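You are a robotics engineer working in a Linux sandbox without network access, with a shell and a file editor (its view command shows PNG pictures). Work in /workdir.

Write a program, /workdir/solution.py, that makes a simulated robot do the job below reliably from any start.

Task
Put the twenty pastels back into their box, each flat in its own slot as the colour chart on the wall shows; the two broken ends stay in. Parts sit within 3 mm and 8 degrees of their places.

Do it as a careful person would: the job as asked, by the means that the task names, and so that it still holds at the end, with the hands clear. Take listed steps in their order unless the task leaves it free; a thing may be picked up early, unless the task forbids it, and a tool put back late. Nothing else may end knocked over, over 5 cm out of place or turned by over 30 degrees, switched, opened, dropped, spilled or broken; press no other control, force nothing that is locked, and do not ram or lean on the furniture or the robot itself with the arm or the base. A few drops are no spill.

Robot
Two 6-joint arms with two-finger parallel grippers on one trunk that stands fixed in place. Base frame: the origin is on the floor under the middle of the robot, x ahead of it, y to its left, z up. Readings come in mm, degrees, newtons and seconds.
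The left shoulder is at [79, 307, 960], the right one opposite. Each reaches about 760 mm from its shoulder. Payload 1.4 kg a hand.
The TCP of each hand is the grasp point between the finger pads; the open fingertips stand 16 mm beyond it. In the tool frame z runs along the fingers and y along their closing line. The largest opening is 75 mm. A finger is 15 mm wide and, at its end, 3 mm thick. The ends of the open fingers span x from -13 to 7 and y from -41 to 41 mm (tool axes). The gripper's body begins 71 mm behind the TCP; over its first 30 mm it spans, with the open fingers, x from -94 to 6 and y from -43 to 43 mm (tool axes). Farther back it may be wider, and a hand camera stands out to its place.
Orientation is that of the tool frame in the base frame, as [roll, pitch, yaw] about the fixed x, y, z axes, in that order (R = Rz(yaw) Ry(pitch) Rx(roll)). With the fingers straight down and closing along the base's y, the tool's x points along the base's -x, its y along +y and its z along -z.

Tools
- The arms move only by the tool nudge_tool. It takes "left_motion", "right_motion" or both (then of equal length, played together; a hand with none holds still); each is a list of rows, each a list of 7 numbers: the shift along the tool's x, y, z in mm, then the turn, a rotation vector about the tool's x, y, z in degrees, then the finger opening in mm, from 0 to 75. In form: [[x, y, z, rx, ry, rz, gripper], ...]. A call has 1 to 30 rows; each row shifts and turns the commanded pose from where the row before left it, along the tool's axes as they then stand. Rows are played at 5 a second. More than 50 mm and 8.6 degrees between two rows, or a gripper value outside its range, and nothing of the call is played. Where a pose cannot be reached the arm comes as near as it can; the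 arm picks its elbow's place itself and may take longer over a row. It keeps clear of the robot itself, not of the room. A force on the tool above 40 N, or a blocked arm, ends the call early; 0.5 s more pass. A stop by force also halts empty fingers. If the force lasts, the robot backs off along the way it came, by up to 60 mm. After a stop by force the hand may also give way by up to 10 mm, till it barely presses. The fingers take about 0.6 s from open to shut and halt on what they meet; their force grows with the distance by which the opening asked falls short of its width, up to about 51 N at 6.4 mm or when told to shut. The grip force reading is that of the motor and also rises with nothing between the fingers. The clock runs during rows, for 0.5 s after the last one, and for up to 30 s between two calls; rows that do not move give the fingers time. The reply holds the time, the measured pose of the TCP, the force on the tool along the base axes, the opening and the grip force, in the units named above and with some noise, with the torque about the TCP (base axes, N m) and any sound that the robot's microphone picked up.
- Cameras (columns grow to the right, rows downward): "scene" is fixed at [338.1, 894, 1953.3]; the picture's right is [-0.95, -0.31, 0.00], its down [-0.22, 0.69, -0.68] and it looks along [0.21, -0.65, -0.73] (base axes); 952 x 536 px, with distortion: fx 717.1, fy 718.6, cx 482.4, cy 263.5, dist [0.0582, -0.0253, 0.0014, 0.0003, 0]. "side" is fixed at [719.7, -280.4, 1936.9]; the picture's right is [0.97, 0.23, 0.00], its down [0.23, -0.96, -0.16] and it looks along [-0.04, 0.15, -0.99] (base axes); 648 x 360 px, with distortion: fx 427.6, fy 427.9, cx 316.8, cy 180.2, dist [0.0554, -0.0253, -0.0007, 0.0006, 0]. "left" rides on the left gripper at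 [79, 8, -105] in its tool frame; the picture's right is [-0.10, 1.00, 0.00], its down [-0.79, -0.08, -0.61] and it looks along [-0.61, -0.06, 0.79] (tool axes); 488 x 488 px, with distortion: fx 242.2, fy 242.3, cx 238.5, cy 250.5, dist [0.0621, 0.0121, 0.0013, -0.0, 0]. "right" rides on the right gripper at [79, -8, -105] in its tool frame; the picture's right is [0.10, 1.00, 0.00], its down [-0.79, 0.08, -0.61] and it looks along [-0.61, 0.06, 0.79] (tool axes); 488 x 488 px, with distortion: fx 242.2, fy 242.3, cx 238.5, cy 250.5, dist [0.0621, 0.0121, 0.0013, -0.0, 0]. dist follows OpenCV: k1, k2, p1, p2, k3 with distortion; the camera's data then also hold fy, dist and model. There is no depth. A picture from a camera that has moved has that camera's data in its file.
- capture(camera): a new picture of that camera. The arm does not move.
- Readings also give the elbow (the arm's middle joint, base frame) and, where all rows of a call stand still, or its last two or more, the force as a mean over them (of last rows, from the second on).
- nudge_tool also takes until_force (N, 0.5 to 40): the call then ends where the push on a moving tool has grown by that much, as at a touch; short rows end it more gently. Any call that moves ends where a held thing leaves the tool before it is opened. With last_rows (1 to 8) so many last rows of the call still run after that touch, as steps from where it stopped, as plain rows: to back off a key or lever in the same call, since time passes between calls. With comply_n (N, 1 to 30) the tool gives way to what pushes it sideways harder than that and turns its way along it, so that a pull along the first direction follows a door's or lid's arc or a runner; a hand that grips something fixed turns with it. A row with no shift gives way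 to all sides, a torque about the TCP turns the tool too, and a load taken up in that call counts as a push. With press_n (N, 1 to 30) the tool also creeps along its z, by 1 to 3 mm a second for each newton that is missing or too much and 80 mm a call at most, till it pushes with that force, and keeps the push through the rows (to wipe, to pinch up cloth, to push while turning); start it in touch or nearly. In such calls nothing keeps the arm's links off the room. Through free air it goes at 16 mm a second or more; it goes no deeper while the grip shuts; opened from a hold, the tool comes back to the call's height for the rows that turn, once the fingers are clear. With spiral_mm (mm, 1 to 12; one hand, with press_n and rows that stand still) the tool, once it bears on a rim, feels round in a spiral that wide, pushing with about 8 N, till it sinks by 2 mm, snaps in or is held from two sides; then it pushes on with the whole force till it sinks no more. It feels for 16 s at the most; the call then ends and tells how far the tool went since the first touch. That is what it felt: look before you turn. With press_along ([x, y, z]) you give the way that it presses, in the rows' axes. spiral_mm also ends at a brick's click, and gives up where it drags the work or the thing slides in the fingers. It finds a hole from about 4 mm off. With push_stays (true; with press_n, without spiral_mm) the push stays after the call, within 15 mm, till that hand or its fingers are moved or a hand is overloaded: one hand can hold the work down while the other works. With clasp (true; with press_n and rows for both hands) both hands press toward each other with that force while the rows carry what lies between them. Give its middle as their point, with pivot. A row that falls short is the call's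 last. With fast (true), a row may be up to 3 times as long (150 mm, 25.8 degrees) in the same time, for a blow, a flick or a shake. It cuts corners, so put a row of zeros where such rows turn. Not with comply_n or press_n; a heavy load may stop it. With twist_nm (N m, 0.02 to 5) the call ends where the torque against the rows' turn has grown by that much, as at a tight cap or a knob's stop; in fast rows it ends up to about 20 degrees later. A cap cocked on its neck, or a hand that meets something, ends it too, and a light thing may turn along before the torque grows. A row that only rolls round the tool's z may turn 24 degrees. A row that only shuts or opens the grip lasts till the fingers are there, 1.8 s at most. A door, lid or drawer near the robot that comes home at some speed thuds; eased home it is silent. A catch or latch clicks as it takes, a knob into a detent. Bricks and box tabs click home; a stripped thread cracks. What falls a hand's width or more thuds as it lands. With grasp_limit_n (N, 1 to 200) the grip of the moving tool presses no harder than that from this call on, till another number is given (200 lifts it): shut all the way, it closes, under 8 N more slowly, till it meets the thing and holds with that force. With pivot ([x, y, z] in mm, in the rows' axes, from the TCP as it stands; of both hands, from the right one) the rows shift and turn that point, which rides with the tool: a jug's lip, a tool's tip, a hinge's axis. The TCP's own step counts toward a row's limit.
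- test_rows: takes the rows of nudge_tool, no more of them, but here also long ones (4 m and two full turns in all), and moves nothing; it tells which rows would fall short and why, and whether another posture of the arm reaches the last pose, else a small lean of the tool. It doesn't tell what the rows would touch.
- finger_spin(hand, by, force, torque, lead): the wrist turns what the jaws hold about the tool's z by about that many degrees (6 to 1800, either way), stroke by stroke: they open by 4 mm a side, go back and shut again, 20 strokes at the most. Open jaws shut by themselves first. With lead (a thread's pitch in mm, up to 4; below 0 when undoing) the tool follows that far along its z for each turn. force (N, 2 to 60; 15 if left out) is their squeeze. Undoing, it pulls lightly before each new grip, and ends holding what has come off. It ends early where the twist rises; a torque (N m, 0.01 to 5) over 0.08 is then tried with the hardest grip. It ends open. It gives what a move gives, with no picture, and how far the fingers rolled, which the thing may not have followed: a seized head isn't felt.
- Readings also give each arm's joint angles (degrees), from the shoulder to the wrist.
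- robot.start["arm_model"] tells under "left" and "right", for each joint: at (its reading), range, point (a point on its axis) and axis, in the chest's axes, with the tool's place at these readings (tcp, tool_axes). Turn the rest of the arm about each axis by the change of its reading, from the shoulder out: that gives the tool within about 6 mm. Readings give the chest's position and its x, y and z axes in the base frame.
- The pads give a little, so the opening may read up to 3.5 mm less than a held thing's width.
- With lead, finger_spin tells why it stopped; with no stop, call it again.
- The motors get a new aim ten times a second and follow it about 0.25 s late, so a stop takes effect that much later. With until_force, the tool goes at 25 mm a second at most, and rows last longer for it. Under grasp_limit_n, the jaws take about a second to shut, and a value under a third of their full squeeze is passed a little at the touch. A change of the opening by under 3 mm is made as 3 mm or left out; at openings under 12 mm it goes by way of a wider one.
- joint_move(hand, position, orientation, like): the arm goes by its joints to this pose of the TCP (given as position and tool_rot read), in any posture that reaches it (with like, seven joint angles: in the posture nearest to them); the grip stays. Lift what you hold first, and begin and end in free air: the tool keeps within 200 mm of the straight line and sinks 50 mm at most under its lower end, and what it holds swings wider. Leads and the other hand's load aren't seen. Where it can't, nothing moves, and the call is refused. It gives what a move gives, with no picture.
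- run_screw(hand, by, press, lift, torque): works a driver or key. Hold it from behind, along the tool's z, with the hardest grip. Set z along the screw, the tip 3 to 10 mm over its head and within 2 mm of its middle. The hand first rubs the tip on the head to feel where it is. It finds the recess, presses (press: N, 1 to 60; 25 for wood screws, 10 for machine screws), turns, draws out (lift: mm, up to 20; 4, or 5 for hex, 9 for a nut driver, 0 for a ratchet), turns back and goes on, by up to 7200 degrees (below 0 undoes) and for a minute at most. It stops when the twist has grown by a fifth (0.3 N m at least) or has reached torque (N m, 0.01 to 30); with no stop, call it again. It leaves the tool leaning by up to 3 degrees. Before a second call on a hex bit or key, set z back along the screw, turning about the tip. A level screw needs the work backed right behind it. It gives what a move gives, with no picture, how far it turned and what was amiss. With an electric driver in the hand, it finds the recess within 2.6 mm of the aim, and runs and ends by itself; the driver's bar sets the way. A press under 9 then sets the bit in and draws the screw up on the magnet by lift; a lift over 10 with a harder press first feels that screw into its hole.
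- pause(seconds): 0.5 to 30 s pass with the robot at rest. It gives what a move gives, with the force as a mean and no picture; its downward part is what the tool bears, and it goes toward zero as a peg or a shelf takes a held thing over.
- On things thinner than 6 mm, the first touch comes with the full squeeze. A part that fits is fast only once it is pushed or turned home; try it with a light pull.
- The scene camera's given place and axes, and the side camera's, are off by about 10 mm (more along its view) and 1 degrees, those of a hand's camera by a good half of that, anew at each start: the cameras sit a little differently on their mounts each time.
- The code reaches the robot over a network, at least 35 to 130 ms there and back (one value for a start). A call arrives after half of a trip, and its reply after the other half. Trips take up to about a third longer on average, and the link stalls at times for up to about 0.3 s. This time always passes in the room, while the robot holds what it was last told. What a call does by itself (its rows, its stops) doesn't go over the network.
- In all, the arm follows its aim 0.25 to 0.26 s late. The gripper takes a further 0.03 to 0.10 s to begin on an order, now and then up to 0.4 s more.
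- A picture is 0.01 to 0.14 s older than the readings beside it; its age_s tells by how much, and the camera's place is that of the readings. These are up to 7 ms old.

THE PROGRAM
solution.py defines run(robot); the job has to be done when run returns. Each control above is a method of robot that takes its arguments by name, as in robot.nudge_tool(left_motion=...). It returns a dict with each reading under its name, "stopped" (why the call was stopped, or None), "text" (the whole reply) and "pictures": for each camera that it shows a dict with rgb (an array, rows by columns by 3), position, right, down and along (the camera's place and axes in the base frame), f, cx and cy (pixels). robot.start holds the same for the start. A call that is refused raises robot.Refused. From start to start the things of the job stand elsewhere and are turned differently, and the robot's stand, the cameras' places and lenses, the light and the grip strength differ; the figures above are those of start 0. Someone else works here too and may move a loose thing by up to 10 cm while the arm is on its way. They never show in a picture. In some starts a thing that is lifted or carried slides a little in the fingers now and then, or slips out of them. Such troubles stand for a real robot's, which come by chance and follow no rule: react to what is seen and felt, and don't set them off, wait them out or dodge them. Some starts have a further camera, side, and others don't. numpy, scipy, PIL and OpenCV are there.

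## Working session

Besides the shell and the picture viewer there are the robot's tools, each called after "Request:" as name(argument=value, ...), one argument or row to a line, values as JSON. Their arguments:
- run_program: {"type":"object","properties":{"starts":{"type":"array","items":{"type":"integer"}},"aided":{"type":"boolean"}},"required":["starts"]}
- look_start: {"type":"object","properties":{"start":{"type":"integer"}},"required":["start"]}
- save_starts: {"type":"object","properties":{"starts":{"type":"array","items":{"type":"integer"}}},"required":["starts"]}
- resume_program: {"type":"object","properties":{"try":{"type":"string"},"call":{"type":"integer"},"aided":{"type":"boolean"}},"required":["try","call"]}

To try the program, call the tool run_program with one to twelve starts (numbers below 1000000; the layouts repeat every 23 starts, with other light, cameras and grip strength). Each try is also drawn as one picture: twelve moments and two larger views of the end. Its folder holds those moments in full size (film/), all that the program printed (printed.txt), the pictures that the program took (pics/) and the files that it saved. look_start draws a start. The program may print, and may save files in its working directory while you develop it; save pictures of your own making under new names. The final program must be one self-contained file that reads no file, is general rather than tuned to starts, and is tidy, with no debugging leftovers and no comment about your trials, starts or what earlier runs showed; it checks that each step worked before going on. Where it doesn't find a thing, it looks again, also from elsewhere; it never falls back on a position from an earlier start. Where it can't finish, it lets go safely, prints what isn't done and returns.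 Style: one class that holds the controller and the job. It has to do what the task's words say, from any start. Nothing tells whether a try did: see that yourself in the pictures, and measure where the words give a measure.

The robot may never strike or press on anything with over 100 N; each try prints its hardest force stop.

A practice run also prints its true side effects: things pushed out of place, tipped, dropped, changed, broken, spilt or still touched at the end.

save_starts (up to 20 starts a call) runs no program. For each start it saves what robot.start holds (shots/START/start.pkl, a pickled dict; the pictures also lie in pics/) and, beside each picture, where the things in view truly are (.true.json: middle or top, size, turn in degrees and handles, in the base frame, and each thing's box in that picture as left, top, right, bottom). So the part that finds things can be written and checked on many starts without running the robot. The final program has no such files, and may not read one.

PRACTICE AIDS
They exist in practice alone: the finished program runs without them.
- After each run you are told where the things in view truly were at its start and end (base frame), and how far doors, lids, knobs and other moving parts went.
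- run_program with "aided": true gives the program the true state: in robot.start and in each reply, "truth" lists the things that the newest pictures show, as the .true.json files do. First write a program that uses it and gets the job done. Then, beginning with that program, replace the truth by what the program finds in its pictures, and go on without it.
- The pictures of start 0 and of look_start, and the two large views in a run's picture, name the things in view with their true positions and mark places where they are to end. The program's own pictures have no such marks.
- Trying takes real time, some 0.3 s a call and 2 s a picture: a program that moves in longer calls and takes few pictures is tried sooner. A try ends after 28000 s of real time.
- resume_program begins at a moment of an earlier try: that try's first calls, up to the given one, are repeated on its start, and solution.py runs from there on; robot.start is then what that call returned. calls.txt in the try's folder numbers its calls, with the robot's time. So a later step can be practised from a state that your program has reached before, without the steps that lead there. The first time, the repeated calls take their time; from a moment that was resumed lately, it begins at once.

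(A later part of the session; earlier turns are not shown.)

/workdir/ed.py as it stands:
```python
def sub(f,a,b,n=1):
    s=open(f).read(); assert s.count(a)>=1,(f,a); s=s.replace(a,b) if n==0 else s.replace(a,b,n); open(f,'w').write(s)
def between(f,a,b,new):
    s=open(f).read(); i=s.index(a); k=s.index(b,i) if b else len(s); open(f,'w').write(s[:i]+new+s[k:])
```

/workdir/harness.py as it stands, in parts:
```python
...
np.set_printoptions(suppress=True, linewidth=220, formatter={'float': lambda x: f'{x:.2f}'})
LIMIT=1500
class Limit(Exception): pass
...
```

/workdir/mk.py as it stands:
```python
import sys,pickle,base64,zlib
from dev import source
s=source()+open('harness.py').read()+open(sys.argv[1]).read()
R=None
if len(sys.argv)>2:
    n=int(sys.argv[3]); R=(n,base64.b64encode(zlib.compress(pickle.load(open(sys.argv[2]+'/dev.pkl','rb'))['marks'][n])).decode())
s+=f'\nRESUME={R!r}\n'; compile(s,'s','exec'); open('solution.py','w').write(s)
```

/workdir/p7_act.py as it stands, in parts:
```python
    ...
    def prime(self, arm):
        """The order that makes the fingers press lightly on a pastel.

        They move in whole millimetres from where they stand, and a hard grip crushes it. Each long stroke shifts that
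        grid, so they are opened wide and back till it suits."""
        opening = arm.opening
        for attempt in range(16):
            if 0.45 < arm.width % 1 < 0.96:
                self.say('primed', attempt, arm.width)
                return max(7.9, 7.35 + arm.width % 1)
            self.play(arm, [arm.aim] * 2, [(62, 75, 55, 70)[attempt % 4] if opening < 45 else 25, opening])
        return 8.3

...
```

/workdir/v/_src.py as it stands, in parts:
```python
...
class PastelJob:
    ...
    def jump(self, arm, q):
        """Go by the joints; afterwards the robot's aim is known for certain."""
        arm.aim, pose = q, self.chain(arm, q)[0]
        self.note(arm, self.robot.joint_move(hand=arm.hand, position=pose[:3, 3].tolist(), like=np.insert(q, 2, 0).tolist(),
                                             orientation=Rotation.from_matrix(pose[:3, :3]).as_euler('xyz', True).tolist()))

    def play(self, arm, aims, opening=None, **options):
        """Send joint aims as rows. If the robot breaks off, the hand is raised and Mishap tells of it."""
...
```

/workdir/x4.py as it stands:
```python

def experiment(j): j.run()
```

```bash
cd /workdir && cat > x13.py <<'E'

LIMIT=420
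def experiment(j):
    for a in j.arms: j.jump(a,a.q)
    for arm in j.arms[::-1]:
        for seq in ([75,30],[75,14,30],[75,22,30],[75,38,30],[0,45,30],[0,52,30],[0,60,30],[0,75,30],[72,30],[75,0,30],[75,26],[75,18]):
            out=[]
            for i in range(12 if arm.side<0 else 8):
                j.play(arm,[arm.aim]*len(seq),seq); out.append(round(arm.width%1,1))
            print(arm.hand[0],seq,*out,'hit',sum(.45<x<.96 for x in out))
E
python3 mk.py x13.py runs/026_start124 198
```

```text
(no output)
```

Request:
resume_program(
  try="026_start124",
  call=198,
)

```text
start 124: the program ran to its end; ended at 791 s after 242 calls; force stops 0; side effects: none; picture: runs/036_start124/film.png
truly, at the start (base frame, mm): black pastel middle [467.0, 229.0, 765.0], turned -158.0 degrees; dark grey pastel middle [453.0, -170.0, 765.0], turned -102.0 degrees; umber pastel middle [552.0, 43.0, 765.0], turned -4.0 degrees; navy blue pastel middle [467.0, 39.0, 765.0], turned -18.0 degrees; royal blue pastel middle [458.0, -84.0, 765.0], turned 135.0 degrees; sky blue pastel middle [400.0, -21.0, 765.0], turned -162.0 degrees; dark green pastel middle [533.0, 180.0, 765.0], turned 15.0 degrees; teal pastel middle [527.0, -343.0, 765.0], turned 160.0 degrees; light green pastel middle [525.0, -92.0, 765.0], turned -16.0 degrees; yellow pastel middle [604.0, 196.0, 765.0], turned 44.0 degrees; dark brown pastel middle [604.0, -388.0, 765.0], turned 25.0 degrees; sienna pastel middle [520.0, -200.0, 765.0], turned -126.0 degrees; violet pastel middle [511.0, 96.0, 765.0], turned -178.0 degrees; magenta pastel middle [398.0, 91.0, 765.0], turned 90.0 degrees; red pastel middle [560.0, -255.0, 765.0], turned -164.0 degrees; dark orange pastel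 middle [547.0, 237.0, 765.0], turned 118.0 degrees
truly, at the end (base frame, mm): black pastel middle [467.0, 229.0, 765.0], turned -158.0 degrees; dark grey pastel middle [466.0, -274.0, 765.0], turned -149.0 degrees; umber pastel middle [552.0, 43.0, 765.0], turned -4.0 degrees; navy blue pastel middle [467.0, 39.0, 765.0], turned -18.0 degrees; royal blue pastel middle [418.0, -483.0, 765.0], turned 1.0 degrees; sky blue pastel middle [400.0, -21.0, 765.0], turned -162.0 degrees; dark green pastel middle [533.0, 180.0, 765.0], turned 15.0 degrees; teal pastel middle [527.0, -343.0, 765.0], turned 160.0 degrees; light green pastel middle [452.0, -419.0, 765.0], turned 0.0 degrees; yellow pastel middle [604.0, 196.0, 765.0], turned 44.0 degrees; dark brown pastel middle [604.0, -388.0, 765.0], turned 25.0 degrees; sienna pastel middle [464.0, -228.0, 765.0], turned -150.0 degrees; violet pastel middle [511.0, 96.0, 765.0], turned -178.0 degrees; magenta pastel middle [398.0, 91.0, 765.0], turned 90.0 degrees; red pastel middle [560.0, -255.0, 765.0], turned -164.0 degrees; dark orange pastel middle [547.0, 237.0, 765.0], turned 118.0 degrees
 0.5 0.7 0.9 0.5 0.5 0.7 hit 8
l [0, 52, 30] 0.7 0.9 0.1 0.5 0.2 0.9 0.4 0.2 hit 4
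l [0, 60, 30] 0.9 0.5 0.4 0.2 0.5 0.5 0.5 0.4 hit 5
l [0, 75, 30] 0.1 0.4 0.2 0.1 0.4 0.7 0.4 0.6 hit 2
l [72, 30] 0.5 0.2 0.2 0.9 0.2 0.1 0.1 0.9 hit 3
l [75, 0, 30] 0.1 0.1 0.1 0.1 0.1 0.1 0.1 0.1 hit 0
l [75, 26] 0.3 0.3 0.3 0.9 0.6 0.1 0.9 0.9 hit 4
l [75, 18] 0.6 0.0 0.6 0.4 0.4 0.6 0.5 0.0 hit 4
......................................................................................................................................................
......................................................................................................................................................
......................................................................................................................................................
......................................................................................................................................................
......................................................................................................................................................
......................................................................................................................................................
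......................................................................................................................................................
......................................................................................................................................................
......................................................................................................................................................
......................................................................................................................................................
......................................................................................................................................................
......................................................................................................................................................
......................................................................................................................................................
......................................................................................................................................................
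```

```bash
cd /workdir && grep -v '^\.\.\.' runs/036_start124/printed.txt
```

```text
r [75, 30] 0.4 0.4 0.2 0.2 0.9 0.5 0.1 0.5 0.1 0.5 0.5 0.6 hit 6
r [75, 14, 30] 0.1 0.4 0.1 0.9 0.2 0.4 0.5 0.5 0.4 0.1 0.2 0.1 hit 3
r [75, 22, 30] 0.1 0.5 0.5 0.9 0.1 0.1 0.9 0.1 0.1 0.5 0.5 0.1 hit 6
r [75, 38, 30] 0.1 0.9 0.7 0.1 0.4 0.1 0.7 0.5 0.1 0.9 0.9 0.1 hit 6
r [0, 45, 30] 0.7 0.5 0.9 0.4 0.5 0.5 0.5 0.9 0.7 0.7 0.4 0.5 hit 10
r [0, 52, 30] 0.4 0.4 0.9 0.1 0.2 0.2 0.9 0.5 0.2 0.5 0.1 0.4 hit 4
r [0, 60, 30] 0.9 0.5 0.9 0.9 0.4 0.4 0.2 0.9 0.4 0.4 0.4 0.9 hit 6
r [0, 75, 30] 0.4 0.4 0.2 0.1 0.9 0.1 0.2 0.4 0.1 0.4 0.9 0.5 hit 3
r [72, 30] 0.7 0.7 0.5 0.5 0.5 0.7 0.7 0.9 0.2 0.1 0.9 0.1 hit 9
r [75, 0, 30] 0.1 0.1 0.1 0.1 0.1 0.1 0.1 0.1 0.1 0.1 0.1 0.1 hit 0
r [75, 26] 0.9 0.7 0.5 0.6 0.7 0.6 0.3 0.7 0.9 0.1 0.1 0.1 hit 8
r [75, 18] 0.4 0.0 0.4 0.5 0.4 0.2 0.2 0.8 0.0 0.5 0.6 0.2 hit 4
l [75, 30] 0.2 0.2 0.6 0.2 0.5 0.1 0.6 0.9 hit 4
l [75, 14, 30] 0.5 0.9 0.9 0.5 0.4 0.1 0.5 0.1 hit 5
l [75, 22, 30] 0.5 0.1 0.2 0.9 0.1 0.2 0.2 0.9 hit 3
l [75, 38, 30] 0.1 0.7 0.5 0.9 0.7 0.5 0.7 0.9 hit 7
l [0, 45, 30] 0.5 0.7 0.5 0.7 0.9 0.5 0.5 0.7 hit 8
l [0, 52, 30] 0.7 0.9 0.1 0.5 0.2 0.9 0.4 0.2 hit 4
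l [0, 60, 30] 0.9 0.5 0.4 0.2 0.5 0.5 0.5 0.4 hit 5
l [0, 75, 30] 0.1 0.4 0.2 0.1 0.4 0.7 0.4 0.6 hit 2
l [72, 30] 0.5 0.2 0.2 0.9 0.2 0.1 0.1 0.9 hit 3
l [75, 0, 30] 0.1 0.1 0.1 0.1 0.1 0.1 0.1 0.1 hit 0
l [75, 26] 0.3 0.3 0.3 0.9 0.6 0.1 0.9 0.9 hit 4
l [75, 18] 0.6 0.0 0.6 0.4 0.4 0.6 0.5 0.0 hit 4
```

```bash
cd /workdir && python3 - <<'E'
from ed import *
sub('p7_act.py',"""            self.play(arm, [arm.aim] * 2, [(62, 75, 55, 70)[attempt % 4] if opening < 45 else 25, opening])
""","""            self.play(arm, [arm.aim] * 3, [0, 75 if attempt % 3 == 2 else 45, opening])
""")
sub('p7_act.py',"so they are opened wide and back till it suits","so they are shut and opened till it suits")
E
sed -i 's/^LIMIT=1500/LIMIT=1700/' harness.py; python3 mk.py x4.py
```

```text
(no output)
```

Request:
run_program(
  starts=[129,130,131,132,133],
  aided=true,
)

```text
start 129: the program ran to its end; ended at 2641 s after 1700 calls; force stops 0; side effects: pastel box was pushed out of place; pastel peach is still touched; picture: runs/037_start129/film.png
truly, at the start (base frame, mm): black pastel middle [525.0, 138.0, 765.0], turned 50.0 degrees; dark grey pastel middle [550.0, 24.0, 765.0], turned 25.0 degrees; umber pastel middle [464.0, -145.0, 765.0], turned -102.0 degrees; navy blue pastel middle [600.0, 114.0, 765.0], turned 80.0 degrees; royal blue pastel middle [416.0, 87.0, 765.0], turned 56.0 degrees; sky blue pastel middle [602.0, 210.0, 765.0], turned -91.0 degrees; dark green pastel middle [447.0, -14.0, 765.0], turned -48.0 degrees; teal pastel middle [530.0, -135.0, 765.0], turned -84.0 degrees; light green pastel middle [550.0, -209.0, 765.0], turned -87.0 degrees; yellow pastel middle [430.0, 282.0, 765.0], turned 51.0 degrees; dark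 brown pastel middle [505.0, -63.0, 765.0], turned -128.0 degrees; sienna pastel middle [579.0, -335.0, 765.0], turned -155.0 degrees; violet pastel middle [391.0, -241.0, 765.0], turned -71.0 degrees; magenta pastel middle [407.0, -109.0, 765.0], turned -11.0 degrees; red pastel middle [489.0, -316.0, 765.0], turned 163.0 degrees; dark orange pastel middle [405.0, 187.0, 765.0], turned -157.0 degrees
truly, at the end (base frame, mm): black pastel middle [386.0, -44.0, 771.0], turned -71.0 degrees; dark grey pastel middle [404.0, -38.0, 771.0], turned -71.0 degrees; umber pastel middle [464.0, -145.0, 765.0], turned -102.0 degrees; navy blue pastel middle [440.0, -25.0, 771.0], turned -71.0 degrees; royal blue pastel middle [459.0, -19.0, 771.0], turned -72.0 degrees; sky blue pastel middle [478.0, -12.0, 771.0], turned 108.0 degrees; dark green pastel middle [497.0, -6.0, 771.0], turned 109.0 degrees; teal pastel middle [514.0, 1.0, 771.0], turned -71.0 degrees; light green pastel middle [532.0, 8.0, 771.0], turned 108.0 degrees; yellow pastel middle [550.0, 15.0, 771.0], turned -72.0 degrees; dark brown pastel middle [404.0, -104.0, 771.0], turned -71.0 degrees; sienna pastel middle [423.0, -97.0, 771.0], turned -71.0 degrees; violet pastel middle [442.0, -91.0, 771.0], turned 109.0 degrees; magenta pastel middle [460.0, -85.0, 771.0], turned -71.0 degrees; red pastel middle [478.0, -77.0, 771.0], turned 109.0 degrees; dark orange pastel middle [497.0, -71.0, 771.0], turned -71.0 degrees
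98] [0.29 1.13 0.69 0.79 0.53 0.46]
[1680 2615s] settle [0.85 -0.04 0.54] [0.31 1.11 0.75 0.83 0.56 0.48]
[1682 2617s] grip 7.95 9.40 15.90
[1686 2624s] lay 9.22
[1689 2627s] FERRY peach right 180 0 0 [447.53 -195.98 765.00] [448.00 -196.00]
[1694 2633s] primed 2 29.70
[1695 2636s] settle [-0.15 0.31 -0.19] [0.31 1.13 0.71 0.79 0.56 0.43]
[1697 2638s] grip 8.05 9.20 32.80
call limit
......................................................................................................................................................
......................................................................................................................................................
......................................................................................................................................................
......................................................................................................................................................
......................................................................................................................................................
......................................................................................................................................................
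......................................................................................................................................................
......................................................................................................................................................
......................................................................................................................................................
......................................................................................................................................................
......................................................................................................................................................
......................................................................................................................................................
......................................................................................................................................................
......................................................................................................................................................

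start 130: the program ran to its end; ended at 2296 s after 1416 calls; force stops 0; side effects: pastel white stub was pushed out of place; picture: runs/037_start130/film.png
truly, at the start (base frame, mm): black pastel middle [498.0, 201.0, 765.0], turned -4.0 degrees; dark grey pastel middle [501.0, -179.0, 765.0], turned -95.0 degrees; umber pastel middle [459.0, 375.0, 765.0], turned -58.0 degrees; navy blue pastel middle [371.0, -103.0, 765.0], turned -146.0 degrees; royal blue pastel middle [336.0, 102.0, 765.0], turned 164.0 degrees; sky blue pastel middle [367.0, -50.0, 765.0], turned 23.0 degrees; dark green pastel middle [370.0, 377.0, 765.0], turned -51.0 degrees; teal pastel middle [548.0, -280.0, 765.0], turned -89.0 degrees; light green pastel middle [443.0, -284.0, 765.0], turned 114.0 degrees; yellow pastel middle [399.0, 266.0, 765.0], turned -159.0 degrees; dark brown pastel middle [552.0, 145.0, 765.0], turned -6.0 degrees; sienna pastel middle [504.0, -108.0, 765.0], turned -130.0 degrees; violet pastel middle [518.0, -43.0, 765.0], turned -98.0 degrees; magenta pastel middle [467.0, 305.0, 765.0], turned -95.0 degrees; red pastel middle [501.0, 53.0, 765.0], turned -105.0 degrees; dark orange pastel middle [521.0, 320.0, 765.0], turned -163.0 degrees
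truly, at the end (base frame, mm): black pastel middle [589.0, 74.0, 771.0], turned -87.0 degrees; dark grey pastel middle [609.0, 72.0, 771.0], turned -87.0 degrees; umber pastel middle [628.0, 74.0, 771.0], turned 93.0 degrees; navy blue pastel middle [647.0, 74.0, 771.0], turned -87.0 degrees; royal blue pastel middle [667.0, 75.0, 771.0], turned 94.0 degrees; sky blue pastel middle [687.0, 77.0, 771.0], turned 93.0 degrees; dark green pastel middle [707.0, 79.0, 771.0], turned 93.0 degrees; teal pastel middle [725.0, 80.0, 771.0], turned -87.0 degrees; light green pastel middle [744.0, 81.0, 771.0], turned -87.0 degrees; yellow pastel middle [764.0, 84.0, 771.0], turned 93.0 degrees; dark brown pastel middle [591.0, 9.0, 771.0], turned -87.0 degrees; sienna pastel middle [611.0, 10.0, 771.0], turned -86.0 degrees; violet pastel middle [631.0, 11.0, 771.0], turned -87.0 degrees; magenta pastel middle [650.0, 12.0, 771.0], turned 93.0 degrees; red pastel middle [669.0, 15.0, 771.0], turned 93.0 degrees; dark orange pastel middle [689.0, 15.0, 771.0], turned 93.0 degrees
lat', 'violet': 'flat'}
[1394 2258s] box [-0.03 1.00] 0.61 0.37 0.89 drift [-2.72 11.53] 6.34
[1394 2258s] REVIEW black {'dark grey': 'flat', 'black': 'flat', 'sienna': 'flat', 'dark brown': 'flat'}
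[1400 2270s] box from home [-240.64 8.31 0.00] 6.05
[1404 2282s] pushed left [-3.80 -4.19 1.00]
[1412 2290s] box from home [-3.32 -3.45 0.00] -0.38
All twenty pastels are in their slots.
......................................................................................................................................................
......................................................................................................................................................
......................................................................................................................................................
......................................................................................................................................................
......................................................................................................................................................
......................................................................................................................................................
......................................................................................................................................................
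......................................................................................................................................................
......................................................................................................................................................
......................................................................................................................................................
......................................................................................................................................................
......................................................................................................................................................
......................................................................................................................................................
......................................................................................................................................................

start 131: the program ran to its end; ended at 1932 s after 1226 calls; force stops 0; side effects: none; picture: runs/037_start131/film.png
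truly, at the start (base frame, mm): black pastel middle [409.0, 223.0, 765.0], turned -68.0 degrees; dark grey pastel middle [303.0, -434.0, 765.0], turned 46.0 degrees; umber pastel middle [434.0, -112.0, 765.0], turned -120.0 degrees; navy blue pastel middle [337.0, 209.0, 765.0], turned 16.0 degrees; royal blue pastel middle [392.0, -254.0, 765.0], turned -164.0 degrees; sky blue pastel middle [334.0, -174.0, 765.0], turned -9.0 degrees; dark green pastel middle [440.0, -51.0, 765.0], turned -10.0 degrees; teal pastel middle [315.0, -271.0, 765.0], turned -46.0 degrees; light green pastel middle [326.0, -356.0, 765.0], turned -71.0 degrees; yellow pastel middle [493.0, 45.0, 765.0], turned 94.0 degrees; dark brown pastel middle [474.0, -397.0, 765.0], turned -131.0 degrees; sienna pastel middle [394.0, -432.0, 765.0], turned 22.0 degrees; violet pastel middle [336.0, -127.0, 765.0], turned 149.0 degrees; magenta pastel middle [503.0, 188.0, 765.0], turned 50.0 degrees; red pastel middle [470.0, -263.0, 765.0], turned 70.0 degrees; dark orange pastel middle [342.0, 6.0, 765.0], turned 56.0 degrees
truly, at the end (base frame, mm): black pastel middle [542.0, -70.0, 771.0], turned -86.0 degrees; dark grey pastel middle [561.0, -71.0, 771.0], turned -86.0 degrees; umber pastel middle [580.0, -69.0, 771.0], turned -86.0 degrees; navy blue pastel middle [600.0, -68.0, 771.0], turned -86.0 degrees; royal blue pastel middle [620.0, -67.0, 771.0], turned -86.0 degrees; sky blue pastel middle [639.0, -65.0, 771.0], turned 94.0 degrees; dark green pastel middle [659.0, -64.0, 771.0], turned 94.0 degrees; teal pastel middle [678.0, -61.0, 771.0], turned 94.0 degrees; light green pastel middle [697.0, -60.0, 771.0], turned 94.0 degrees; yellow pastel middle [716.0, -58.0, 771.0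], turned 94.0 degrees; dark brown pastel middle [545.0, -135.0, 771.0], turned 94.0 degrees; sienna pastel middle [564.0, -133.0, 771.0], turned -86.0 degrees; violet pastel middle [584.0, -132.0, 771.0], turned -86.0 degrees; magenta pastel middle [603.0, -130.0, 771.0], turned 94.0 degrees; red pastel middle [623.0, -128.0, 771.0], turned -86.0 degrees; dark orange pastel middle [642.0, -127.0, 771.0], turned -86.0 degrees
 foot=6
[1203 1898s] PAT black 14.15 0 T z=771 tilt=0 foot=6
[1207 1903s] box [0.22 0.08] -0.21 -0.06 0.93 drift [42.79 14.86] 1.96
[1207 1903s] STATE black flat [3.80 5.00 5.20] T z=771 tilt=0 foot=6
[1210 1908s] box from home [-229.07 14.65 0.00] 1.98
[1214 1920s] pushed right [-2.45 4.35 1.81]
[1222 1926s] box from home [0.69 9.25 0.00] 1.06
All twenty pastels are in their slots.
......................................................................................................................................................
......................................................................................................................................................
......................................................................................................................................................
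......................................................................................................................................................
......................................................................................................................................................
......................................................................................................................................................
......................................................................................................................................................
......................................................................................................................................................
......................................................................................................................................................
......................................................................................................................................................
......................................................................................................................................................
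......................................................................................................................................................
......................................................................................................................................................
......................................................................................................................................................

start 132: the program ran to its end; ended at 1739 s after 1098 calls; force stops 0; side effects: none; picture: runs/037_start132/film.png
truly, at the start (base frame, mm): black pastel middle [475.0, 64.0, 765.0], turned 114.0 degrees; dark grey pastel middle [384.0, 128.0, 765.0], turned 55.0 degrees; umber pastel middle [397.0, 53.0, 765.0], turned 69.0 degrees; navy blue pastel middle [490.0, -64.0, 765.0], turned 89.0 degrees; royal blue pastel middle [449.0, -76.0, 765.0], turned -103.0 degrees; sky blue pastel middle [494.0, 336.0, 765.0], turned 166.0 degrees; dark green pastel middle [357.0, 273.0, 765.0], turned -112.0 degrees; teal pastel middle [451.0, -164.0, 765.0], turned -54.0 degrees; light green pastel middle [350.0, -259.0, 765.0], turned -31.0 degrees; yellow pastel middle [408.0, 340.0, 765.0], turned 120.0 degrees; dark brown pastel middle [434.0, 127.0, 765.0], turned -87.0 degrees; sienna pastel middle [477.0, -282.0, 765.0], turned -97.0 degrees; violet pastel middle [298.0, 13.0, 765.0], turned -29.0 degrees; magenta pastel middle [299.0, 227.0, 765.0], turned -39.0 degrees; red pastel middle [385.0, -179.0, 765.0], turned 155.0 degrees; dark orange pastel middle [322.0, 358.0, 765.0], turned -158.0 degrees
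truly, at the end (base frame, mm): black pastel middle [552.0, 63.0, 771.0], turned 93.0 degrees; dark grey pastel middle [572.0, 65.0, 771.0], turned -87.0 degrees; umber pastel middle [591.0, 67.0, 771.0], turned -87.0 degrees; navy blue pastel middle [610.0, 67.0, 771.0], turned 93.0 degrees; royal blue pastel middle [630.0, 68.0, 771.0], turned -87.0 degrees; sky blue pastel middle [649.0, 69.0, 771.0], turned 93.0 degrees; dark green pastel middle [669.0, 70.0, 771.0], turned 93.0 degrees; teal pastel middle [688.0, 73.0, 771.0], turned 93.0 degrees; light green pastel middle [707.0, 73.0, 771.0], turned -87.0 degrees; yellow pastel middle [727.0, 74.0, 771.0], turned 93.0 degrees; dark brown pastel middle [553.0, 1.0, 771.0], turned -87.0 degrees; sienna pastel middle [573.0, 3.0, 771.0], turned -87.0 degrees; violet pastel middle [593.0, 4.0, 771.0], turned -87.0 degrees; magenta pastel middle [612.0, 5.0, 771.0], turned -87.0 degrees; red pastel middle [631.0, 7.0, 771.0], turned -87.0 degrees; dark orange pastel middle [651.0, 7.0, 771.0], turned 93.0 degrees
lat', 'violet': 'flat'}
[1078 1709s] box [0.37 -0.13] 0.42 0.14 0.92 drift [-9.77 -3.11] 3.61
[1078 1709s] REVIEW black {'dark grey': 'flat', 'black': 'flat', 'sienna': 'flat', 'dark brown': 'flat'}
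[1082 1713s] box from home [-209.52 -3.32 0.00] 3.62
[1086 1724s] pushed left [-1.94 -3.25 1.01]
[1094 1733s] box from home [9.62 -9.85 0.00] -0.59
All twenty pastels are in their slots.
......................................................................................................................................................
......................................................................................................................................................
......................................................................................................................................................
......................................................................................................................................................
......................................................................................................................................................
......................................................................................................................................................
......................................................................................................................................................
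......................................................................................................................................................
......................................................................................................................................................
......................................................................................................................................................
......................................................................................................................................................
......................................................................................................................................................
......................................................................................................................................................
......................................................................................................................................................

start 133: the program ran to its end; ended at 2336 s after 1451 calls; force stops 0; side effects: none; picture: runs/037_start133/film.png
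truly, at the start (base frame, mm): black pastel middle [588.0, 117.0, 765.0], turned 98.0 degrees; dark grey pastel middle [454.0, -134.0, 765.0], turned 22.0 degrees; umber pastel middle [530.0, -96.0, 765.0], turned -22.0 degrees; navy blue pastel middle [548.0, 53.0, 765.0], turned 130.0 degrees; royal blue pastel middle [432.0, -287.0, 765.0], turned 28.0 degrees; sky blue pastel middle [412.0, 141.0, 765.0], turned -37.0 degrees; dark green pastel middle [481.0, 77.0, 765.0], turned 129.0 degrees; teal pastel middle [541.0, -321.0, 765.0], turned 100.0 degrees; light green pastel middle [438.0, -332.0, 765.0], turned -166.0 degrees; yellow pastel middle [582.0, -46.0, 765.0], turned -8.0 degrees; dark brown pastel middle [567.0, -204.0, 765.0], turned -94.0 degrees; sienna pastel middle [407.0, -45.0, 765.0], turned -105.0 degrees; violet pastel middle [587.0, -126.0, 765.0], turned -109.0 degrees; magenta pastel middle [412.0, 48.0, 765.0], turned 55.0 degrees; red pastel middle [421.0, -189.0, 765.0], turned 44.0 degrees; dark orange pastel middle [565.0, 169.0, 765.0], turned -13.0 degrees
truly, at the end (base frame, mm): black pastel middle [637.0, 35.0, 771.0], turned 94.0 degrees; dark grey pastel middle [657.0, 36.0, 771.0], turned 94.0 degrees; umber pastel middle [676.0, 38.0, 771.0], turned 94.0 degrees; navy blue pastel middle [696.0, 38.0, 771.0], turned 94.0 degrees; royal blue pastel middle [715.0, 39.0, 771.0], turned 94.0 degrees; sky blue pastel middle [735.0, 41.0, 771.0], turned -86.0 degrees; dark green pastel middle [754.0, 42.0, 771.0], turned 94.0 degrees; teal pastel middle [773.0, 45.0, 771.0], turned -86.0 degrees; light green pastel middle [792.0, 46.0, 771.0], turned 94.0 degrees; yellow pastel middle [812.0, 48.0, 771.0], turned 94.0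 degrees; dark brown pastel middle [640.0, -28.0, 771.0], turned 94.0 degrees; sienna pastel middle [660.0, -27.0, 771.0], turned -86.0 degrees; violet pastel middle [680.0, -25.0, 771.0], turned -86.0 degrees; magenta pastel middle [699.0, -24.0, 771.0], turned -86.0 degrees; red pastel middle [718.0, -22.0, 771.0], turned 94.0 degrees; dark orange pastel middle [738.0, -21.0, 771.0], turned -86.0 degrees
, 'violet': 'flat'}
[1425 2283s] box [-0.18 -0.61] -0.56 0.07 0.95 drift [-13.62 -5.42] 5.58
[1425 2283s] REVIEW black {'dark grey': 'flat', 'black': 'flat', 'sienna': 'flat', 'dark brown': 'flat'}
[1431 2294s] box from home [-276.00 18.45 0.00] 5.80
[1437 2314s] pushed right [-2.60 2.78 -0.09]
[1447 2329s] box from home [-1.50 12.38 0.00] 0.81
All twenty pastels are in their slots.
......................................................................................................................................................
......................................................................................................................................................
......................................................................................................................................................
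......................................................................................................................................................
......................................................................................................................................................
......................................................................................................................................................
......................................................................................................................................................
......................................................................................................................................................
......................................................................................................................................................
......................................................................................................................................................
......................................................................................................................................................
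......................................................................................................................................................
......................................................................................................................................................
......................................................................................................................................................
```

```bash
cd /workdir; python3 t70.py 037_start129 b | cut -c1-200; python3 t70.py 037_start130 b | cut -c1-200
```

```text
== runs/037_start129
 196  g10 box off [1.96 0.21 0.00] 1.62
 565 yellow    l 22- g10 g12 .....(0.5,-0.1,-3.1) 22/4 P2.5 22/4 |R 20/0 S pat23.0 |E 20/0 pat20.6 |R 20/0 S pat2.8 |R 16/90
 621  MISHAP the yellow pastel does not lie flat in its slot
 663 dark grey l  0- g28 g34 .(0.2,-0.8,-2.2) 23/10 P-0.3 19/10 |R 20/0 S pat18.0 |R 20/0 S pat15.1 |R 20/0 pat17.0 |R 20/0
 704  MISHAP the dark grey pastel does not lie flat in its slot
 724  G12.2:12.00/1 g10 MISHAP the umber pastel is not where it was
 736  MISHAP the umber pastel is not where it was
 742  MISHAP the umber pastel is not where it was
 751 royal blu l  0- g33 .(-0.3,0.1,-3.9) 22/10 P-2.5 17/10 |R 16/11 S pat21.7 |R 16/10 S pat14.6 |F 11/0
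 851  g32 MISHAP the umber pastel is not where it was
1046  MISHAP the umber pastel is not where it was
1101 yellow    l 15- g9 g11 .(0.3,-2.3,-1.8) 25/91 P-1.1 19/91 |R 16/90 S pat20.3 |R 16/90 S pat17.0 |F 11/90
1201  G12.1:11.70/0 g0 MISHAP the fingers have missed the umber pastel
1265  g9 MISHAP the umber pastel is not where it was
1426  MISHAP the umber pastel is not where it was
1517  g10 MISHAP the umber pastel is not where it was
1660  g12 MISHAP the umber pastel is not where it was
call limit
calls 1697 inserts 19 ferries 34 dips 44 primes 34 grips 52 mild 25 max 33.9
== runs/037_start130
 207  g11 box off [6.82 -1.64 0.00] 2.47
 772 white     r  0+ g12 ..............
 820  MISHAP the white pastel does not go into its slot
1050 white     r  0+ g12 ..............
1098  MISHAP the white pastel does not go into its slot
1220 white     r -8+ g12 ..............
1266  MISHAP the white pastel does not go into its slot
1282 white     r-15+ g11 ..............
1328  MISHAP the white pastel does not go into its slot
1400  box from home [-240.64 8.31 0.00] 6.05
1404  pushed left [-3.80 -4.19 1.00]
1412  box from home [-3.32 -3.45 0.00] -0.38
All twenty pastels are in their slots.
calls 1412 inserts 24 ferries 8 dips 124 primes 154 grips 32 mild 0 max 13.2
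```

```bash
cd /workdir && for s in 131 132 133; do python3 t70.py 037_start$s b | cut -c1-200; done
```

```text
== runs/037_start131
 172  g12 MISHAP the right arm was stopped: right hand out of reach, approached as far as the arm can
 172  box off [270.58 2.14 0.00] 0.16
 186  MISHAP the right arm was stopped: right hand out of reach, approached as far as the arm can
 186  box off [52.09 3.97 0.00] 1.10
 197  MISHAP the right arm was stopped: right hand out of reach, approached as far as the arm can
 197  box off [52.99 6.51 0.00] 1.81
 208  MISHAP the right arm was stopped: right hand out of reach, approached as far as the arm can
 208  box off [53.17 13.04 0.00] 2.43
 214  box off [61.89 19.63 0.00] 1.07
 468 white     r  0- g9 ......(0.1,1.2,-2.6) ? P2.2 ? |R ? S pat19.1 |R ? S pat18.4 |R ? S pat18.8 |R ?
 526  MISHAP the white pastel does not lie flat in its slot
 550 peach     r  0- G12.1:11.60/0 g14 g15 .(-0.4,0.7,-4.4) ? P-1.5 ? |R ? S pat15.3 |F ?
 585 magenta   l 28+ g9 ....(0.5,-0.2,-2.5) 23/10 P-1.0 18/8 |R 20/29 S pat17.1 |R 17/40 pat16.8 |R 17/40 pat16.5 |R 17/42
 629  MISHAP the magenta pastel does not lie flat in its slot
 643  G12.1:13.30/8 MISHAP the right arm was stopped: stopped in row 9 (right hand): the held thing left the tool; the commanded pose is now
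1002 navy blue l  0- g13 ...(0.2,1.9,-5.1) 20/10 P-2.5 16/10 |R 16/10 S pat21.5 |R 16/10 S pat14.7 |F 11/0
1081 white     r  0+ g10 ......(-0.4,0.1,-2.7) ? P1.7 ? |E ? pat19.2 |R ? S pat18.9 |R ? S pat18.7 |R ?
1136  MISHAP the white pastel does not lie flat in its slot
1162 white     r  0+ G12.1:11.60/0 g35 g10 .(-0.3,-0.6,-5.6) ? P0.9 ? |F ? pat15.9 |F ?
1196 REVIEW black  [('black', 'raised')]
 |F 11/0 pat14.2 |F 11/0
1210  box from home [-229.07 14.65 0.00] 1.98
1214  pushed right [-2.45 4.35 1.81]
1222  box from home [0.69 9.25 0.00] 1.06
All twenty pastels are in their slots.
calls 1222 inserts 23 ferries 9 dips 66 primes 12 grips 31 mild 2 max 34.9
== runs/037_start132
 187  g10 box off [4.23 -3.51 0.00] 1.72
 524 white     l 28+ g10 ..(-0.2,-0.2,-4.0) ? P-0.8 ? |F ? pat19.8 |F ? pat17.8 |F ?
 554  MISHAP the white pastel does not lie flat in its slot
 571  G12.2:11.90/0 g10 MISHAP the right arm was stopped: stopped in row 3 (right hand): the held thing left the tool; the commanded pose is now
 |F ? pat15.4 |F ?
 605  g12 MISHAP the teal pastel lies out of reach for this grasp
 900 dark brow l  0+ g10 ..(0.3,0.4,-2.4) 24/10 P-0.2 19/10 |E 20/0 pat22.9 |E 20/0 pat22.3 |E 20/0
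 930  MISHAP the dark brown pastel does not lie flat in its slot
 957 light gre l  0- G12.2:11.70/0 g11 g11 .(0.1,-0.3,-2.9) 23/10 P-2.5 17/10 |R 16/11 S pat15.3 |F 11/0
1082  box from home [-209.52 -3.32 0.00] 3.62
1086  pushed left [-1.94 -3.25 1.01]
1094  box from home [9.62 -9.85 0.00] -0.59
All twenty pastels are in their slots.
calls 1094 inserts 21 ferries 10 dips 51 primes 51 grips 31 mild 4 max 32.3
== runs/037_start133
 173  g10 box off [262.87 -26.72 0.00] -0.17
 212  g10 box off [4.46 2.81 0.00] 1.34
 236 magenta   l 22+ g11 g9 ...(0.4,-0.9,-2.4) 22/9 P-0.6 18/8 |R 20/0 S pat17.8 |R 17/37 S pat16.3 |R 17/43 pat16.8 |R 17/45
 281  MISHAP the magenta pastel does not lie flat in its slot
 502  g0 MISHAP the fingers have missed the yellow pastel
1103 yellow    l 22- g12 .......(-0.1,0.7,-0.9) 23/4 P3.2 22/3.(0.4,0.3,-2.2) 22/3 P3.0 22/3
1133  MISHAP the yellow pastel does not go into its slot
1279 yellow    l 22- g12 ...(0.3,-1.2,-2.2) 24/10 P-0.2 19/11 |R 16/10 S pat21.7 |R 16/10 S pat14.2 |F 11/0
1431  box from home [-276.00 18.45 0.00] 5.80
1437  pushed right [-2.60 2.78 -0.09]
1447  box from home [-1.50 12.38 0.00] 0.81
All twenty pastels are in their slots.
calls 1447 inserts 22 ferries 18 dips 97 primes 96 grips 40 mild 0 max 13.9
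```

```bash
cd /workdir; ls; wc -l p*.py consts.py harness.py; cat mk.py x4.py; ls runs | tail -8
```

```text
consts.py
dev.py
e1.py
e2.py
e3.py
ed.py
exp_base.py
free.pkl
grips.pkl
harness.py
kin.py
mk.py
old
p0_head.py
p1_arm.py
p2_calib.py
p3_pastel.py
p4_box.py
p5_move.py
p6_plan.py
p7_act.py
p8_job.py
past.pkl
pics
pr.sh
runs
sfm.py
sfm17.pkl
shots
solution.py
start0
states.pkl
summ.py
t1.py
t10.py
t100.py
t101.py
t102.py
t103.py
t104.py
t105.py
t106.py
t107.py
t108.py
t11.py
t12.py
t13.py
t14.py
t15.py
t16.py
t17.py
t18.py
t19.py
t2.py
t20.py
t21.py
t22.py
t23.py
t24.py
t25.py
t26.py
t27.py
t28.py
t29.py
t3.py
t30.py
t31.py
t32.py
t33.py
t34.py
t35.py
t36.py
t37.py
t38.py
t39.py
t4.py
t40.py
t41.py
t42.py
t43.py
t44.py
t45.py
t46.py
t47.py
t48.py
t49.py
t5.py
t50.py
t51.py
t52.py
t53.py
t54.py
t55.py
t56.py
t57.py
t6.py
t60.py
t61.py
t62.py
t63.py
t64.py
t65.py
t66.py
t67.py
t7.py
t70.py
t71.py
t72.py
t73.py
t74.py
t75.py
t76.py
t77.py
t78.py
t79.py
t8.py
t80.py
t81.py
t82.py
t83.py
t84.py
t85.py
t86.py
t87.py
t88.py
t89.py
t9.py
t90.py
t91.py
t92.py
t93.py
t94.py
t95.py
t96.py
t97.py
t98.py
t99.py
v
x1.py
x10.py
x11.py
x12.py
x13.py
x2.py
x3.py
x4.py
x5.py
x6.py
x7.py
x8.py
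x9.py
  104 p0_head.py
  112 p1_arm.py
  163 p2_calib.py
  160 p3_pastel.py
  143 p4_box.py
  152 p5_move.py
  170 p6_plan.py
  311 p7_act.py
  145 p8_job.py
   70 consts.py
   50 harness.py
 1580 total
import sys,pickle,base64,zlib
from dev import source
s=source()+open('harness.py').read()+open(sys.argv[1]).read()
R=None
if len(sys.argv)>2:
    n=int(sys.argv[3]); R=(n,base64.b64encode(zlib.compress(pickle.load(open(sys.argv[2]+'/dev.pkl','rb'))['marks'][n])).decode())
s+=f'\nRESUME={R!r}\n'; compile(s,'s','exec'); open('solution.py','w').write(s)

def experiment(j): j.run()
034_start124
035_start124
036_start124
037_start129
037_start130
037_start131
037_start132
037_start133
```

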